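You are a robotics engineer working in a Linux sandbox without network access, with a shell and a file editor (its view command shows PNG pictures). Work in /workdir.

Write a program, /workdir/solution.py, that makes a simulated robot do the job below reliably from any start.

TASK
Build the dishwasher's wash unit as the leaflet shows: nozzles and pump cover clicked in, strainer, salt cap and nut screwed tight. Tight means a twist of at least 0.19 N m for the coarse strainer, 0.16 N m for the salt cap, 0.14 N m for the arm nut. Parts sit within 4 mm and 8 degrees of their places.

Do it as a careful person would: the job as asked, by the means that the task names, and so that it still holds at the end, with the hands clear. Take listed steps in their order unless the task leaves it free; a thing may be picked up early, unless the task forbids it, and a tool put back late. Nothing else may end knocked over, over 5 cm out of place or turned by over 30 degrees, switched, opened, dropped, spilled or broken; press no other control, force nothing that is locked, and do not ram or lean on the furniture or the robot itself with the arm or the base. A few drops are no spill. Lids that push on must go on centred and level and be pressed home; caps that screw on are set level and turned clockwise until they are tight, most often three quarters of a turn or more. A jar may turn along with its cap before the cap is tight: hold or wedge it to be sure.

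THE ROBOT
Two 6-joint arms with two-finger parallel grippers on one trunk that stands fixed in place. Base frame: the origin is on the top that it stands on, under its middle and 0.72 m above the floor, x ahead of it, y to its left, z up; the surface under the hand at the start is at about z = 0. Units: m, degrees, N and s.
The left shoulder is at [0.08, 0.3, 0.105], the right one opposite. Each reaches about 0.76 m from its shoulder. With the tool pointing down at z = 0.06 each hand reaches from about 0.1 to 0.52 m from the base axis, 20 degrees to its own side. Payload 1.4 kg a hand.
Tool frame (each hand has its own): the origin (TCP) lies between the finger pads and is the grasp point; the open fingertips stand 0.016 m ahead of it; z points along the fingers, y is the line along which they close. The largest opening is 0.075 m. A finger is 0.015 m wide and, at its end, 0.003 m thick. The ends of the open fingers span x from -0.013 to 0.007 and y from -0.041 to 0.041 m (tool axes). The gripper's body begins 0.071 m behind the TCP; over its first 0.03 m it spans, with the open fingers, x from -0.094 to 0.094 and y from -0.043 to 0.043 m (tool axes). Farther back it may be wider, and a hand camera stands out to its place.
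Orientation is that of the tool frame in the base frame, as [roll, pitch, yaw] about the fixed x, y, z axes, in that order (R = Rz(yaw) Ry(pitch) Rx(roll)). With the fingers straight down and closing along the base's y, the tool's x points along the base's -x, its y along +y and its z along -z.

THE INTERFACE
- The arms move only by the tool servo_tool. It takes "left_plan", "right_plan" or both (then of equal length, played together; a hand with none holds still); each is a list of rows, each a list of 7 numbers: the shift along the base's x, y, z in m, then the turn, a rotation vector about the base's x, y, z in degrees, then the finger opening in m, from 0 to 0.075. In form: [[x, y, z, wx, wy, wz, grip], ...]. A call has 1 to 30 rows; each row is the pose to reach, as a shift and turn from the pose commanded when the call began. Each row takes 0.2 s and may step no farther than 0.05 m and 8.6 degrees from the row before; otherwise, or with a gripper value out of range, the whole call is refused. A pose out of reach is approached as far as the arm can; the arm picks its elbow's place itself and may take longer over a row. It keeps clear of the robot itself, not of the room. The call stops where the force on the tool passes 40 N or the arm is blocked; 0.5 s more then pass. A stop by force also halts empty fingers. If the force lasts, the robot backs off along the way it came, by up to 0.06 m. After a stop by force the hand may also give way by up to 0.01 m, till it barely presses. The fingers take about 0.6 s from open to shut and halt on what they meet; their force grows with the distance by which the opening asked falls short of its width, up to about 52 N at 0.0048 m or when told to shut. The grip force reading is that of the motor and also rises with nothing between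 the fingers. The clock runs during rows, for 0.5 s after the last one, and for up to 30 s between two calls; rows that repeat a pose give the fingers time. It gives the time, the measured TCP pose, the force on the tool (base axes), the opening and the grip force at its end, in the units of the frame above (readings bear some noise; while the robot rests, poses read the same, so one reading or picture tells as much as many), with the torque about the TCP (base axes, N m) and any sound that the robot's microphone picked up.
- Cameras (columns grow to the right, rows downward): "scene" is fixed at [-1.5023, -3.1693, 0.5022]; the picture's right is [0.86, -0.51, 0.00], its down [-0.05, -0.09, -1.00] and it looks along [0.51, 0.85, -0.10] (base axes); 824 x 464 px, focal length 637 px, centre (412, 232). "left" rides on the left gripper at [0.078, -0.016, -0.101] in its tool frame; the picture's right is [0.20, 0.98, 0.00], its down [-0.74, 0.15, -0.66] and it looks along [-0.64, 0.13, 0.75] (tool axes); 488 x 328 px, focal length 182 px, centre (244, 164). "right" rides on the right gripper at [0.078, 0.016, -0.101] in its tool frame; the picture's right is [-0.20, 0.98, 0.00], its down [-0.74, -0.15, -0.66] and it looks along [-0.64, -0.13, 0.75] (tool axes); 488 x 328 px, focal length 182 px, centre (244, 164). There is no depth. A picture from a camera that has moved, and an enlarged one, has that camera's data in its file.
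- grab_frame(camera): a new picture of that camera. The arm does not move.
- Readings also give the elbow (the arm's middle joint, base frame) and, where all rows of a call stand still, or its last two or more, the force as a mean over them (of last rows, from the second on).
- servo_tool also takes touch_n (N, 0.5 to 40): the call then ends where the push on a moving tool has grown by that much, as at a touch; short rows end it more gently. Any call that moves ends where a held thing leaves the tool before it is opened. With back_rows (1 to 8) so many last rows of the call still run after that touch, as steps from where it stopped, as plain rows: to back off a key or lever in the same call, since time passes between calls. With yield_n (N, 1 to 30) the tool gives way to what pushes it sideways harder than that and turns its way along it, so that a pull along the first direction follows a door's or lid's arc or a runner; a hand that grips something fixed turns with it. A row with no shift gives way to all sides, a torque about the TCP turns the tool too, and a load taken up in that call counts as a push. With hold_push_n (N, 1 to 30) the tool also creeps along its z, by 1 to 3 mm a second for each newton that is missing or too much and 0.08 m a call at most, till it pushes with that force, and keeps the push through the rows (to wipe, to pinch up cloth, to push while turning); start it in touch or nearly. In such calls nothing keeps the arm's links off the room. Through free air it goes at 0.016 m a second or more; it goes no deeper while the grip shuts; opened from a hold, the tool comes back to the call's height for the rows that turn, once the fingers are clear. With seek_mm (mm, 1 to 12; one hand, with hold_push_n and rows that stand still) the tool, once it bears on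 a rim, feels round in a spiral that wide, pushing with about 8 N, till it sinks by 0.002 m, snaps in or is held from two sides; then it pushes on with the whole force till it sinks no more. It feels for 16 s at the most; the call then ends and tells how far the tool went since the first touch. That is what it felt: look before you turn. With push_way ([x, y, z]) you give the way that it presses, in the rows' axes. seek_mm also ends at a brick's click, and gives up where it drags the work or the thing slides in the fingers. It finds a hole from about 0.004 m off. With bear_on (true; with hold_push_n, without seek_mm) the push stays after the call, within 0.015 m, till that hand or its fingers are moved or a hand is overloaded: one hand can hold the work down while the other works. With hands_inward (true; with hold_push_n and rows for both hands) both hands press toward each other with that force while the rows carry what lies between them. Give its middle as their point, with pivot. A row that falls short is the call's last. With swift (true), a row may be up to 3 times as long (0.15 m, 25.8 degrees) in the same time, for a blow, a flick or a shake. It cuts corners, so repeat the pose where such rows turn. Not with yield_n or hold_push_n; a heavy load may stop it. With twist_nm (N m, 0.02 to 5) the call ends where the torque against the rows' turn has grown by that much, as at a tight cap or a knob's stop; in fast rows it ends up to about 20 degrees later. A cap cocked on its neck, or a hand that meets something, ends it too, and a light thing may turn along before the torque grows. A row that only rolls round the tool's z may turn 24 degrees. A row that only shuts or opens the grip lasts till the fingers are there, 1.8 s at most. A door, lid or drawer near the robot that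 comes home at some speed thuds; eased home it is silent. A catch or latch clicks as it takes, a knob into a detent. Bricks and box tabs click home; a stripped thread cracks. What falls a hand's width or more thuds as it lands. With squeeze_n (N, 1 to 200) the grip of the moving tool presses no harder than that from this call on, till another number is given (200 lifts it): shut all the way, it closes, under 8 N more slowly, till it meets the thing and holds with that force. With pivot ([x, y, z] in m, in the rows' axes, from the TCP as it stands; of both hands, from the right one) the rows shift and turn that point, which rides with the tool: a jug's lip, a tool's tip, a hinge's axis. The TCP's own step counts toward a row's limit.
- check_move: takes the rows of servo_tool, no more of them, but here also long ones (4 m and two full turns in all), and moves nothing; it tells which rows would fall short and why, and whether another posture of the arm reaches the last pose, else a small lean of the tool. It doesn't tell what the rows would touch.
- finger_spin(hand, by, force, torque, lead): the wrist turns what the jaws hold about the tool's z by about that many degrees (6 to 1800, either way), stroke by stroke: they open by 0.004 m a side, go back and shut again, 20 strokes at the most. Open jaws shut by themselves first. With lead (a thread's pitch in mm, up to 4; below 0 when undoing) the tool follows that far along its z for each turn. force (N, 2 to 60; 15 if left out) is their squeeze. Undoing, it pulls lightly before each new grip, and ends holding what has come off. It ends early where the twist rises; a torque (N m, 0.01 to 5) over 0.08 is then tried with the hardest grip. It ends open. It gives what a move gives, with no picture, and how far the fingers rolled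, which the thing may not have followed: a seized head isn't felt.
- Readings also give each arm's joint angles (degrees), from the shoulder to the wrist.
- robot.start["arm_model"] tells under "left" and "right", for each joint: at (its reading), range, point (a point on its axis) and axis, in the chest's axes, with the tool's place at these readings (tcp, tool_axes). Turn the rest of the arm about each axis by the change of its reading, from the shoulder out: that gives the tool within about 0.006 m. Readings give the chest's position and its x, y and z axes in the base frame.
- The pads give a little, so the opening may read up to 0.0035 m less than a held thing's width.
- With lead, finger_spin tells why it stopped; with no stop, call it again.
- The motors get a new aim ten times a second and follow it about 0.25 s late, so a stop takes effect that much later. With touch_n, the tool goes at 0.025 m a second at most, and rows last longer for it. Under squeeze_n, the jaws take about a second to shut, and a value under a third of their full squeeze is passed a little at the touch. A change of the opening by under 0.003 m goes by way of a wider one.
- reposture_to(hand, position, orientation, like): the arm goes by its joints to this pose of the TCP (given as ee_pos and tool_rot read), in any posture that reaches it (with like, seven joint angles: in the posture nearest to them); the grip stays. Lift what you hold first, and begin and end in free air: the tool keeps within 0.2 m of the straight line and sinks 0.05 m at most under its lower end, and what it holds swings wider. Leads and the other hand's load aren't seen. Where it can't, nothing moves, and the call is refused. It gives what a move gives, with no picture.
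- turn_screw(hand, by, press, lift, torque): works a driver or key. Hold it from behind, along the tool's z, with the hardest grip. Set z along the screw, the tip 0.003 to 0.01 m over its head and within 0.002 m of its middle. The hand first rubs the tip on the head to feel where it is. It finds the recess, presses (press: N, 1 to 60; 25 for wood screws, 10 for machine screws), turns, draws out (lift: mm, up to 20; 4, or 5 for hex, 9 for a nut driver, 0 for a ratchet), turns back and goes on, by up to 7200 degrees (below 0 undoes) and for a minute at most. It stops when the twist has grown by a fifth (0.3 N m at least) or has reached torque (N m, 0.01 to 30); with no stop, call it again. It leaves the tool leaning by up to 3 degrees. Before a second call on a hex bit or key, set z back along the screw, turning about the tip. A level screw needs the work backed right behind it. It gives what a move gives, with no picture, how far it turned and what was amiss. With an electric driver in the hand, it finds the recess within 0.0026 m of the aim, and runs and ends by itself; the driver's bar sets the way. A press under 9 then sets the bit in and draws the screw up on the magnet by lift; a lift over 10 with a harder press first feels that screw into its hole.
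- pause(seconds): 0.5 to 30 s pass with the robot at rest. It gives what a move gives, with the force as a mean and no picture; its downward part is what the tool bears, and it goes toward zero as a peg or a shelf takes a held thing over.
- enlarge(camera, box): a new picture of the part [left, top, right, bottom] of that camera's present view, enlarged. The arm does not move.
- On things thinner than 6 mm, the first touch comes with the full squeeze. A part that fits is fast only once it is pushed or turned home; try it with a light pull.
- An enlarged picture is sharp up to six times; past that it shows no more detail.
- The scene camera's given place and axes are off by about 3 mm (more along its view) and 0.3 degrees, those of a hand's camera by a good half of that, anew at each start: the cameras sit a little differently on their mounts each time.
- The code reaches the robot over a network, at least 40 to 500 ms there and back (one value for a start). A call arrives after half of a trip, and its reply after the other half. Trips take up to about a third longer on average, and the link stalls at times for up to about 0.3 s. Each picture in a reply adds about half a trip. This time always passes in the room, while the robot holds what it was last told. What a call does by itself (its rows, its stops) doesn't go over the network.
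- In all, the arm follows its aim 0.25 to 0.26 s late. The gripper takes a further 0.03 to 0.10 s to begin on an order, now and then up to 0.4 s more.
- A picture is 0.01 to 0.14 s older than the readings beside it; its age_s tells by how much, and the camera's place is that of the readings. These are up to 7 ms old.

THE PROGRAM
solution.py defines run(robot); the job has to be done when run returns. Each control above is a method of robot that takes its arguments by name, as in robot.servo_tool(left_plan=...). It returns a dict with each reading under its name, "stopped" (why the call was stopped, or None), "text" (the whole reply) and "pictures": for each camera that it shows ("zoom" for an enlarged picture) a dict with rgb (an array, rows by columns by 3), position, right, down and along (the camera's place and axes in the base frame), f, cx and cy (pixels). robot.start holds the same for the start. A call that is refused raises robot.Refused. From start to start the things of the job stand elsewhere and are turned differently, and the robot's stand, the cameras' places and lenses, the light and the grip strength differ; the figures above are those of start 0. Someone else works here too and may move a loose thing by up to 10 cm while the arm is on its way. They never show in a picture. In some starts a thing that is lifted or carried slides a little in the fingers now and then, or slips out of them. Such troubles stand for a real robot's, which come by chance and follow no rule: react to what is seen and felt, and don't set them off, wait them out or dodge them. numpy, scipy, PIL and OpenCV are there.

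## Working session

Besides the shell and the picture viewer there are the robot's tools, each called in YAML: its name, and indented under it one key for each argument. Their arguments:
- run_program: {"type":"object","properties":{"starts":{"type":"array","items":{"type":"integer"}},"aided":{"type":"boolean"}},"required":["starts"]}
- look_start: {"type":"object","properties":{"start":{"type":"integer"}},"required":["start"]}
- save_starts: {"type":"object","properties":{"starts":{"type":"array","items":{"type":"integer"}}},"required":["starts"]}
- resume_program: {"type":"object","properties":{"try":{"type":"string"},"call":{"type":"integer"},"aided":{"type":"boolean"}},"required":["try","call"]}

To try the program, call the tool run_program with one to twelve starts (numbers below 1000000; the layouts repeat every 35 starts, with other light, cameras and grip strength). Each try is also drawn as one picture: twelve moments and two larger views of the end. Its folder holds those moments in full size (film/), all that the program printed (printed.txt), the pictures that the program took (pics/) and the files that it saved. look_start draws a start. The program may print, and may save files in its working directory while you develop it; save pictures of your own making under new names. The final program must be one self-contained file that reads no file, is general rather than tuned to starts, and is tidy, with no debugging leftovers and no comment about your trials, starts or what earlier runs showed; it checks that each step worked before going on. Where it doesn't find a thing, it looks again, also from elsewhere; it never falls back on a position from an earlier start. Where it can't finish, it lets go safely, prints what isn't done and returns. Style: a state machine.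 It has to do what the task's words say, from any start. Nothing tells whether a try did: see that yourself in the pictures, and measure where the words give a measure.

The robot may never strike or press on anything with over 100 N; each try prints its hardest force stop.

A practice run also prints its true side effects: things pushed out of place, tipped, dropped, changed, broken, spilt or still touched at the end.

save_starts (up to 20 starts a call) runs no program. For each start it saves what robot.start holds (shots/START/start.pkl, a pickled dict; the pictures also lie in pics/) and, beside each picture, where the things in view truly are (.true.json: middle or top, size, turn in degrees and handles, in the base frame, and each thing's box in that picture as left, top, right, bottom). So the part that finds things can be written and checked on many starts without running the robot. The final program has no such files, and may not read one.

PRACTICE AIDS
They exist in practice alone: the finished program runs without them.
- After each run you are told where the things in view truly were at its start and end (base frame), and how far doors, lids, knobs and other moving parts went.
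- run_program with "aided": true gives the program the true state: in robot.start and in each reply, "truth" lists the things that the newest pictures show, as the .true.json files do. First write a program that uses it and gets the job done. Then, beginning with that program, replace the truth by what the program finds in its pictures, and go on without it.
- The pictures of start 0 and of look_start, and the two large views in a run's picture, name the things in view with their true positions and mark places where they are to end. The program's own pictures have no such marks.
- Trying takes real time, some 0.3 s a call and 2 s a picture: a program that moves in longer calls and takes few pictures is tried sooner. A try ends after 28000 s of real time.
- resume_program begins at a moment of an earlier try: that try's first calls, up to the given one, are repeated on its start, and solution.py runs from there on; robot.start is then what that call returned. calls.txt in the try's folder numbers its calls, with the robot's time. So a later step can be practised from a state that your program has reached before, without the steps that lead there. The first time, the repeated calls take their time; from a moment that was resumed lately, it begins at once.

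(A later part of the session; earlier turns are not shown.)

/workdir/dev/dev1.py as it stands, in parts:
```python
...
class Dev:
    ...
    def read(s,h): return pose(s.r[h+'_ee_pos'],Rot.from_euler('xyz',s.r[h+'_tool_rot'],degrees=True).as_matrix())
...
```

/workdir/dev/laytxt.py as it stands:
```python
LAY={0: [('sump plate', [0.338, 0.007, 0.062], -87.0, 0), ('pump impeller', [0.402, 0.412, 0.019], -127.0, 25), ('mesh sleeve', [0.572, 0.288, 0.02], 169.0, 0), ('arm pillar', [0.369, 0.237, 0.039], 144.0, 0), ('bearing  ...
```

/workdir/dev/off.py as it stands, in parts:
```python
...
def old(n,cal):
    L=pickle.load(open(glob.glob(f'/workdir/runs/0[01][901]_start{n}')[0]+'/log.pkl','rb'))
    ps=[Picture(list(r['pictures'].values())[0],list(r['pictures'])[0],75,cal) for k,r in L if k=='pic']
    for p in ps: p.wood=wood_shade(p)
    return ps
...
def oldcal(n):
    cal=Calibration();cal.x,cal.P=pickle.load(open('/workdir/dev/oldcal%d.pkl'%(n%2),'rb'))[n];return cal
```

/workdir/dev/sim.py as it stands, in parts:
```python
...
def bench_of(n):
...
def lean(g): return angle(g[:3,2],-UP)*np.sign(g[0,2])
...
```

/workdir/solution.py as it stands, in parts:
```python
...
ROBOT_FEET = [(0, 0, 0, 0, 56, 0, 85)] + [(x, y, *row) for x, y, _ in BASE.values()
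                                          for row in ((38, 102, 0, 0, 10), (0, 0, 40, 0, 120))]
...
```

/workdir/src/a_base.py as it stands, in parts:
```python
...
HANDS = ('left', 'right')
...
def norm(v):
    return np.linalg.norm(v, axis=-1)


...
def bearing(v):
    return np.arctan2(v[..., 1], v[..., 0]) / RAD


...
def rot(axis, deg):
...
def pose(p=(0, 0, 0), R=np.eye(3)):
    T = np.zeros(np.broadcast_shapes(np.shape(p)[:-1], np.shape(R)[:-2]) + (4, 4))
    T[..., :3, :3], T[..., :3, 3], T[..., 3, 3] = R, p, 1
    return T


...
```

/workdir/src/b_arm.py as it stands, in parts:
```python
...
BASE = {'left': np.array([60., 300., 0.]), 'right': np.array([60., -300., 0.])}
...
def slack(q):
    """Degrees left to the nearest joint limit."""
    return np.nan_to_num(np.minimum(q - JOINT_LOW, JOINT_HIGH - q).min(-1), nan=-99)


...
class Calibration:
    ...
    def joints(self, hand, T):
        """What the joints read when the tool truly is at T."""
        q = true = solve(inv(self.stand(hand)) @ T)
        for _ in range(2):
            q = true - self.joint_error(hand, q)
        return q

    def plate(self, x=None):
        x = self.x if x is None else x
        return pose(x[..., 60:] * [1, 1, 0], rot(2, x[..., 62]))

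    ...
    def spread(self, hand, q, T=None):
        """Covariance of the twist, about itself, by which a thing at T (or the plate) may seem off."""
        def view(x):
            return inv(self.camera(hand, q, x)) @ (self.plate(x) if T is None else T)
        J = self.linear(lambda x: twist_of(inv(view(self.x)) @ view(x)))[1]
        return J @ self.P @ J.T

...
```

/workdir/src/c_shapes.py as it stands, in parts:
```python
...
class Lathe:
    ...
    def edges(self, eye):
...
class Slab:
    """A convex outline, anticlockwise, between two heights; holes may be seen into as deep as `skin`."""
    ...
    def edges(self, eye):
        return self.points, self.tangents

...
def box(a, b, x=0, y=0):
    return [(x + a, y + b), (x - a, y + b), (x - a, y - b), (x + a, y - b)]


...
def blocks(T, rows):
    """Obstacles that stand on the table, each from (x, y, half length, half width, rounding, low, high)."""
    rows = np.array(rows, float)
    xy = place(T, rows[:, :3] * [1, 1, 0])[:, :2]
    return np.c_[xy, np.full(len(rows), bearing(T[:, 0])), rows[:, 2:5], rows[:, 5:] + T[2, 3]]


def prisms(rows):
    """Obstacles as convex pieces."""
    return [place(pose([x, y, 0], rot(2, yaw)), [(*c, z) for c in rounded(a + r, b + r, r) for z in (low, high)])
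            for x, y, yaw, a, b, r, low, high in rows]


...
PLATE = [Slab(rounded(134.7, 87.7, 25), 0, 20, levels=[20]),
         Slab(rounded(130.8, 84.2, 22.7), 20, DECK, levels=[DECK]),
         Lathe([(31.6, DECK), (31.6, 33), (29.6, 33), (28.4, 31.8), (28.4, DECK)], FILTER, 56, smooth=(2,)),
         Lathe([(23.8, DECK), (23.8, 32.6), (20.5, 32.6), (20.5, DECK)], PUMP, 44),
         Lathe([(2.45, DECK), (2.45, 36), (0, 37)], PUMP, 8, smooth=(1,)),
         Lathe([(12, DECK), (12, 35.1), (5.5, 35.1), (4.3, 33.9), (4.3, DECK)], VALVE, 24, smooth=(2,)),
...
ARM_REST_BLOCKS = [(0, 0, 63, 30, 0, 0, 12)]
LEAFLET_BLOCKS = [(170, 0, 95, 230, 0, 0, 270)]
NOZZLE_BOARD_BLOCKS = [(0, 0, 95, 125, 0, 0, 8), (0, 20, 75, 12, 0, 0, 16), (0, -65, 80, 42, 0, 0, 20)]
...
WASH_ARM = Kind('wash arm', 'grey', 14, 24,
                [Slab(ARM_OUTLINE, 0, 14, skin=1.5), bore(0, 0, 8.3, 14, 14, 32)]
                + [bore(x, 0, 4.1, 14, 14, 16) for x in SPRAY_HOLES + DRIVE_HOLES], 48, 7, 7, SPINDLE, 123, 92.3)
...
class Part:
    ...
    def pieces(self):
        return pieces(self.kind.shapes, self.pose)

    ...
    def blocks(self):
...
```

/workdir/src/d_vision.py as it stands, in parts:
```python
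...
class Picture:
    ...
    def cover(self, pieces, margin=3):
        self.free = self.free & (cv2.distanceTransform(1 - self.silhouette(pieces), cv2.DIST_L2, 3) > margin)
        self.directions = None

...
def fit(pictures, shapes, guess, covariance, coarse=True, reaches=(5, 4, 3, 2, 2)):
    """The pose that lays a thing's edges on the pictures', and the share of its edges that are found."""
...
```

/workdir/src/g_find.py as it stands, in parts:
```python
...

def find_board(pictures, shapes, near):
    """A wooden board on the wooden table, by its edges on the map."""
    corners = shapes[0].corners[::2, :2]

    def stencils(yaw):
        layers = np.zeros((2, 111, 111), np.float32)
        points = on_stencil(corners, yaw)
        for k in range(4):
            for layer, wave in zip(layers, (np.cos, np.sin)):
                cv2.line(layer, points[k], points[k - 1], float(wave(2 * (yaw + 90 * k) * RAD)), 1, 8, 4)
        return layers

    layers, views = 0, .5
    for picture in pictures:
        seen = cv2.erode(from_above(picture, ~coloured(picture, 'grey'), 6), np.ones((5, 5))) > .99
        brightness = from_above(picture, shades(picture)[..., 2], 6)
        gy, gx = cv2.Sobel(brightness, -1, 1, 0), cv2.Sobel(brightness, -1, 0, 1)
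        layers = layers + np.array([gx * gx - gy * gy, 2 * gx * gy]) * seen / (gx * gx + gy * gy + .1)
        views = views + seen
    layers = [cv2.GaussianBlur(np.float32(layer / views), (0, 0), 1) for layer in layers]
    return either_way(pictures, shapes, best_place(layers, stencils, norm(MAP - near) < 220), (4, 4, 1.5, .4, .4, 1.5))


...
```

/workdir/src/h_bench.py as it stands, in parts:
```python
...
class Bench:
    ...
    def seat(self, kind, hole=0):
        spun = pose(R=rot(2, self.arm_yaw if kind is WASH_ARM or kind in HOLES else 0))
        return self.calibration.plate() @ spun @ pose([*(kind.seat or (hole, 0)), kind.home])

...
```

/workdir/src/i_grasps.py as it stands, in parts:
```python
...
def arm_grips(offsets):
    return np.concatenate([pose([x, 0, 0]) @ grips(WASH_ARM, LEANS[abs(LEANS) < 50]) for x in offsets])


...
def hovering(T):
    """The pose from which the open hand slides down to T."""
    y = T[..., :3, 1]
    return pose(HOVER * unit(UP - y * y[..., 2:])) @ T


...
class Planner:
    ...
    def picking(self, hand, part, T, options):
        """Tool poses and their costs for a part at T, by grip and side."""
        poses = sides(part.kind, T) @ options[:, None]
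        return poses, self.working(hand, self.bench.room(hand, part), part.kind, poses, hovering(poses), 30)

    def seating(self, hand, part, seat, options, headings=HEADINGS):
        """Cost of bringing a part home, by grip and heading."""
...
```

```bash
cd /workdir && cat > dev/t.py <<'E'
__name__='x';exec(open('/workdir/dev/sim.py').read())
for n in (11,1,0,3):
    b=bench_of(n);pl=Planner(b);A=[p for p in b.loose if p.kind is WASH_ARM][0];G=arm_grips((0,67,-67,105,-105,143,-143))
    print(n,A.pose[:3,3],[round(norm((A.pose[:3,3]-BASE[h])[:2])) for h in HANDS])
    for h in b.hands:
        P,c=pl.picking(h,A,A.pose,G);s=pl.seating(h,A,b.seat(WASH_ARM),G).min(1);c=c.min(1)
        print(h.name,c.reshape(7,-1).min(1).round(),[lean(G[i]).round() for i in c.reshape(7,-1).argmin(1)],'seat',s.reshape(7,-1).min(1).round())
        print('   slack',slack(b.calibration.joints(h.name,P[:19])).max(1).round(),slack(b.calibration.joints(h.name,hovering(P[:19]))).max(1).round()[-6:])
E
python dev/t.py | sed 's/np.float64//g'
```

```text
11 [445. -30.  12.] [507, 470]
left [120.  80. 140.  65. 143.  19. 153.] [(10.0), (45.0), (0.0), (40.0), (-10.0), (-40.0), (-15.0)] seat [0. 3. 2. 3. 2. 3. 2.]
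   slack [ -4.  -4.  -3.  -3.  -4.  -4.  -5.  -6.  -7.  -9. -10.   3.  16.  24.  31.  38.  44.  51.  51.] [17. 25. 32. 38. 45. 51.]
right [137. 119. 145.  93. 154.   6. 149.] [(0.0), (15.0), (-15.0), (45.0), (-20.0), (-35.0), (-30.0)] seat [0. 2. 2. 2. 2. 2. 2.]
   slack [ 6.  6.  5.  5.  4.  3.  2.  1. -1.  6. 13. 19. 25. 30. 35. 40. 45. 49. 48.] [24. 29. 34. 38. 43. 48.]
1 [ 455. -120.   12.] [577, 434]
left [  33.   37.   31. 1000.   31. 1000.   32.] [(45.0), (45.0), (45.0), (-45.0), (45.0), (-45.0), (45.0)] seat [1. 3. 2. 3. 2. 3. 2.]
   slack [-21. -20. -19. -19. -18. -18. -19. -19. -99. -99. -99. -99. -99. -99. -99.  23.  38.  48.  58.] [-99. -99. -99.  30.  42.  52.]
right [ 84.  62. 107.  68. 139.  29. 143.] [(-20.0), (-5.0), (-35.0), (10.0), (0.0), (-25.0), (-15.0)] seat [0. 2. 3. 2. 3. 2. 3.]
   slack [31. 29. 27. 25. 23. 22. 20. 18. 16. 18. 21. 24. 27. 29. 31. 33. 34. 35. 37.] [23. 25. 26. 28. 29. 31.]
0 [501. -12.  12.] [540, 527]
left [84. 86. 83. 78. 81.  3. 77.] [(45.0), (45.0), (45.0), (-40.0), (45.0), (-35.0), (45.0)] seat [0. 3. 2. 3. 2. 3. 2.]
   slack [ -5.  -4.  -4.  -4.  -4.  -5.  -5.  -6.  -7. -99. -99. -99. -99. -99.  21.  30.  38.  45.  51.] [-99.   7.  22.  31.  38.  46.]
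right [189. 145. 196. 105. 252.  26. 262.] [(20.0), (35.0), (-15.0), (-45.0), (0.0), (-35.0), (-10.0)] seat [1. 3. 2. 3. 2. 2. 2.]
   slack [ 13.  12.  12.  11.  10.   9.   8.   7.   6.  -2. -99. -99. -99.   7.  16.  22.  28.  32.  37.] [-99.   4.  14.  20.  26.  31.]
3 [482. 164.  12.] [443, 627]
left [112. 108. 146.  43. 143.  12. 115.] [(-25.0), (-5.0), (20.0), (-40.0), (10.0), (-25.0), (45.0)] seat [0. 2. 3. 2. 3. 2. 3.]
   slack [28. 29. 29. 29. 28. 27. 25. 24. 22. 20. 20. 22. 23. 25. 26. 27. 27. 28. 27.] [18. 20. 20. 21. 21. 21.]
right [1000. 1000.   47. 1000.   53. 1000.   39.] [(-45.0), (-45.0), (45.0), (-45.0), (40.0), (-45.0), (45.0)] seat [1. 4. 3. 3. 3. 3. 3.]
   slack [-23. -21. -20. -19. -19. -99. -99. -99. -99. -99. -99. -99. -99. -99. -99. -99. -99. -99.  28.] [-99. -99. -99. -99. -99. -99.]
```

```bash
cd /workdir && python - <<'E'
s=open('src/c_shapes.py').read()
s=s.replace("LEAFLET_BLOCKS = [(170, 0, 95, 230, 0, 0, 270)]","LEAFLET_BLOCKS = [(96, 0, 88 - .36 * z, 212, 0, 0, z + 45) for z in range(0, 250, 45)]  # from the middle of its foot")
open('src/c_shapes.py','w').write(s)
s=open('src/g_find.py').read()
s=s.replace('''def find_board(''','''def find_leaflet(pictures, wash_arm):
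    """The middle of the foot of the leaflet, which leans back behind the wash arm."""
    leaning, page = pose(R=rot(1, -70)), [Slab(box(140, 210, 140), -1, 0, levels=[0], step=12.)]
    guess = pose(wash_arm[:3, 3] * [1, 1, 0] + [75, 0, 0])
    pictures = sorted(pictures, key=lambda picture: -len(picture.edges(page, guess @ leaning)[0]))[:4]
    fits = [fit(pictures[k:] + pictures[:k], page, guess @ leaning, spread((5, 35, 14, 2.5, 1, 1))) for k in range(4)]
    T, found = max(fits, key=lambda entry: entry[1])
    foot = T[:3, 3] - T[:3, 0] * T[2, 3] / T[2, 0]
    return pose(foot, rot(2, bearing(T[:, 1]) - 90)) if found > .5 else guess, found


def find_board(''')
open('src/g_find.py','w').write(s)
E
cat > dev/t.py <<'E'
exec(open('dev/off.py').read());import time
cv2.setNumThreads(1)
for n in eval(sys.argv[1]):
    cal=oldcal(n);ps=old(n,cal);tr={t[0]:t for t in LAY[n]};o=[]
    t=tr['wash arm'];A=pose([t[1][0]*1e3,t[1][1]*1e3,12],rot(2,t[2]))
    for p in ps: p.cover(pieces(PLATE,cal.plate())+pieces(WASH_ARM.shapes,A)+prisms(blocks(np.eye(4),ROBOT_FEET)))
    t0=time.time();T,q=find_leaflet(ps,A);L=tr.get('wash unit leaflet');print(n,'%.2f'%q,(T[:2,3]-A[:2,3]).round(),bearing(T[:,0]).round(1),'true',L and ((np.array(L[1][:2])*1e3-A[:2,3]-[96,0]).round(),L[2]+90),'%.1f'%(time.time()-t0))
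E
export OMP_NUM_THREADS=1 OPENBLAS_NUM_THREADS=1; python dev/t.py 1,5,9,13,15,0,2,3 > /tmp/o0 2>&1 & python dev/t.py 18,20,30,33,34,32,12,14 > /tmp/o1 2>&1; wait; cat /tmp/o0 /tmp/o1
```

```text
1 0.78 [109. -51.] -0.9 true (array([104., -50.]), -1.0) 0.4
5 0.70 [ 58. -12.] -3.9 true (array([ 61., -17.]), -4.0) 0.5
9 0.76 [69.  4.] 0.3 true (array([75.,  0.]), 0.0) 0.5
13 0.77 [112. -93.] 2.4 true (array([ 91., -84.]), 3.0) 0.4
15 0.75 [78. -3.] -2.7 true (array([68., -1.]), -1.0) 0.4
0 0.83 [ 75. -14.] 0.5 true None 0.4
2 0.73 [81.  6.] -0.4 true None 0.4
3 0.71 [75.  5.] 5.3 true None 0.4
18 0.69 [ 86. -54.] 3.0 true (array([ 82., -47.]), 4.0) 0.5
20 0.79 [63. -0.] -1.9 true (array([65., -2.]), -2.0) 0.4
30 0.80 [77. 46.] -3.7 true (array([82., 34.]), -4.0) 0.5
33 0.80 [66. -3.] -1.4 true (array([69., -7.]), -2.0) 0.4
34 0.74 [ 91. -14.] -2.4 true (array([ 87., -19.]), -2.0) 0.4
32 0.75 [53. 15.] -1.3 true None 0.4
12 0.74 [92. 18.] -1.2 true None 0.4
14 0.71 [127.  13.] 3.0 true None 0.4
```

```bash
cd /workdir && ls -la src dev && wc -l src/*.py
```

```text
dev:
total 603492
drwxr-xr-x 2 agent agent      4096 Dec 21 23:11 .
drwxr-xr-x 8 agent agent      4096 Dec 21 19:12 ..
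-rw-r--r-- 1 agent agent       625 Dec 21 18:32 G.pkl
-rw-r--r-- 1 agent agent      4149 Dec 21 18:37 arm0.py
-rw-r--r-- 1 agent agent      1385 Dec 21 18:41 bun.py
-rw-r--r-- 1 agent agent      6071 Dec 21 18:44 dev1.py
-rw-r--r-- 1 agent agent      9770 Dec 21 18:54 dev2.py
-rw-r--r-- 1 agent agent       781 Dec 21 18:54 dv.py
-rw-r--r-- 1 agent agent      1044 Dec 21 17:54 e1.py
-rw-r--r-- 1 agent agent      1610 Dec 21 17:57 e2.py
-rw-r--r-- 1 agent agent       881 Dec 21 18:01 e3.py
-rw-r--r-- 1 agent agent      1208 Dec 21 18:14 e4.py
-rw-r--r-- 1 agent agent      1007 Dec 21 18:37 e5.py
-rw-r--r-- 1 agent agent      1798 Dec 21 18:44 e6.py
-rw-r--r-- 1 agent agent       476 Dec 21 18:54 e7.py
-rw-r--r-- 1 agent agent      1692 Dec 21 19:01 e8.py
-rw-r--r-- 1 agent agent      2359 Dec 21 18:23 f1.py
-rw-r--r-- 1 agent agent       665 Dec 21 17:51 geo.py
-rw-r--r-- 1 agent agent      1806 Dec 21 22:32 hook.py
-rw-r--r-- 1 agent agent      1382 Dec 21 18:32 k1.py
-rw-r--r-- 1 agent agent      1579 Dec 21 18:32 k2.py
-rw-r--r-- 1 agent agent      2289 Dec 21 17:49 kin.py
-rw-r--r-- 1 agent agent      2930 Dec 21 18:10 lay.py
-rw-r--r-- 1 agent agent    132981 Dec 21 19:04 layouts.pkl
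-rw-r--r-- 1 agent agent     45290 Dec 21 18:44 laytxt.py
-rw-r--r-- 1 agent agent      5420 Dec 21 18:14 lib0.py
-rwxr-xr-x 1 agent agent       160 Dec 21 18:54 mk.sh
-rw-r--r-- 1 agent agent      1215 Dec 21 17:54 mos.py
-rwxr-xr-x 1 agent agent       150 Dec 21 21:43 mx.sh
-rw-r--r-- 1 agent agent      1894 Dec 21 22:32 off.py
-rw-r--r-- 1 agent agent    582071 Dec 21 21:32 oldcal0.pkl
-rw-r--r-- 1 agent agent    549743 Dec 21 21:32 oldcal1.pkl
-rw-r--r-- 1 agent agent      1509 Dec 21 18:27 p1.py
-rw-r--r-- 1 agent agent      2501 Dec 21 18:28 p2.py
-rw-r--r-- 1 agent agent       729 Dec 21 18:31 p3.py
-rw-r--r-- 1 agent agent      1464 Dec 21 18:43 p4.py
-rw-r--r-- 1 agent agent      2992 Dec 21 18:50 p5.py
-rw-r--r-- 1 agent agent 308214610 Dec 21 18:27 pl.pkl
-rw-r--r-- 1 agent agent       287 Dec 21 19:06 pl.py
-rw-r--r-- 1 agent agent 308215392 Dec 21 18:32 pl2.pkl
-rw-r--r-- 1 agent agent      1601 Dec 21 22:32 s1.py
-rw-r--r-- 1 agent agent       260 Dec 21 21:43 s2.py
-rw-r--r-- 1 agent agent      2990 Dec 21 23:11 sim.py
-rw-r--r-- 1 agent agent       579 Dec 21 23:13 t.py
-rw-r--r-- 1 agent agent       377 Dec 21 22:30 t2.py
-rw-r--r-- 1 agent agent       597 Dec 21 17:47 tab.py
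-rw-r--r-- 1 agent agent       542 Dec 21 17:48 tab2.py
-rw-r--r-- 1 agent agent       924 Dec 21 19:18 v.py
-rw-r--r-- 1 agent agent      9789 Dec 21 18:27 vis0.py
-rw-r--r-- 1 agent agent      8676 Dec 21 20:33 x0.py
-rw-r--r-- 1 agent agent      1613 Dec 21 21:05 x1.py

src:
total 108
drwxr-xr-x 2 agent agent  4096 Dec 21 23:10 .
drwxr-xr-x 8 agent agent  4096 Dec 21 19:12 ..
-rw-r--r-- 1 agent agent  2484 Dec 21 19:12 a_base.py
-rw-r--r-- 1 agent agent  6031 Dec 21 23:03 b_arm.py
-rw-r--r-- 1 agent agent 12346 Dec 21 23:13 c_shapes.py
-rw-r--r-- 1 agent agent  8492 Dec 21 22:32 d_vision.py
-rw-r--r-- 1 agent agent  5529 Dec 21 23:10 e_plan.py
-rw-r--r-- 1 agent agent  8892 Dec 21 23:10 f_hand.py
-rw-r--r-- 1 agent agent 12661 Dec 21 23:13 g_find.py
-rw-r--r-- 1 agent agent 12252 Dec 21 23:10 h_bench.py
-rw-r--r-- 1 agent agent 11281 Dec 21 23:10 i_grasps.py
  100 src/a_base.py
  136 src/b_arm.py
  249 src/c_shapes.py
  164 src/d_vision.py
  107 src/e_plan.py
  183 src/f_hand.py
  234 src/g_find.py
  225 src/h_bench.py
  212 src/i_grasps.py
 1610 total
```

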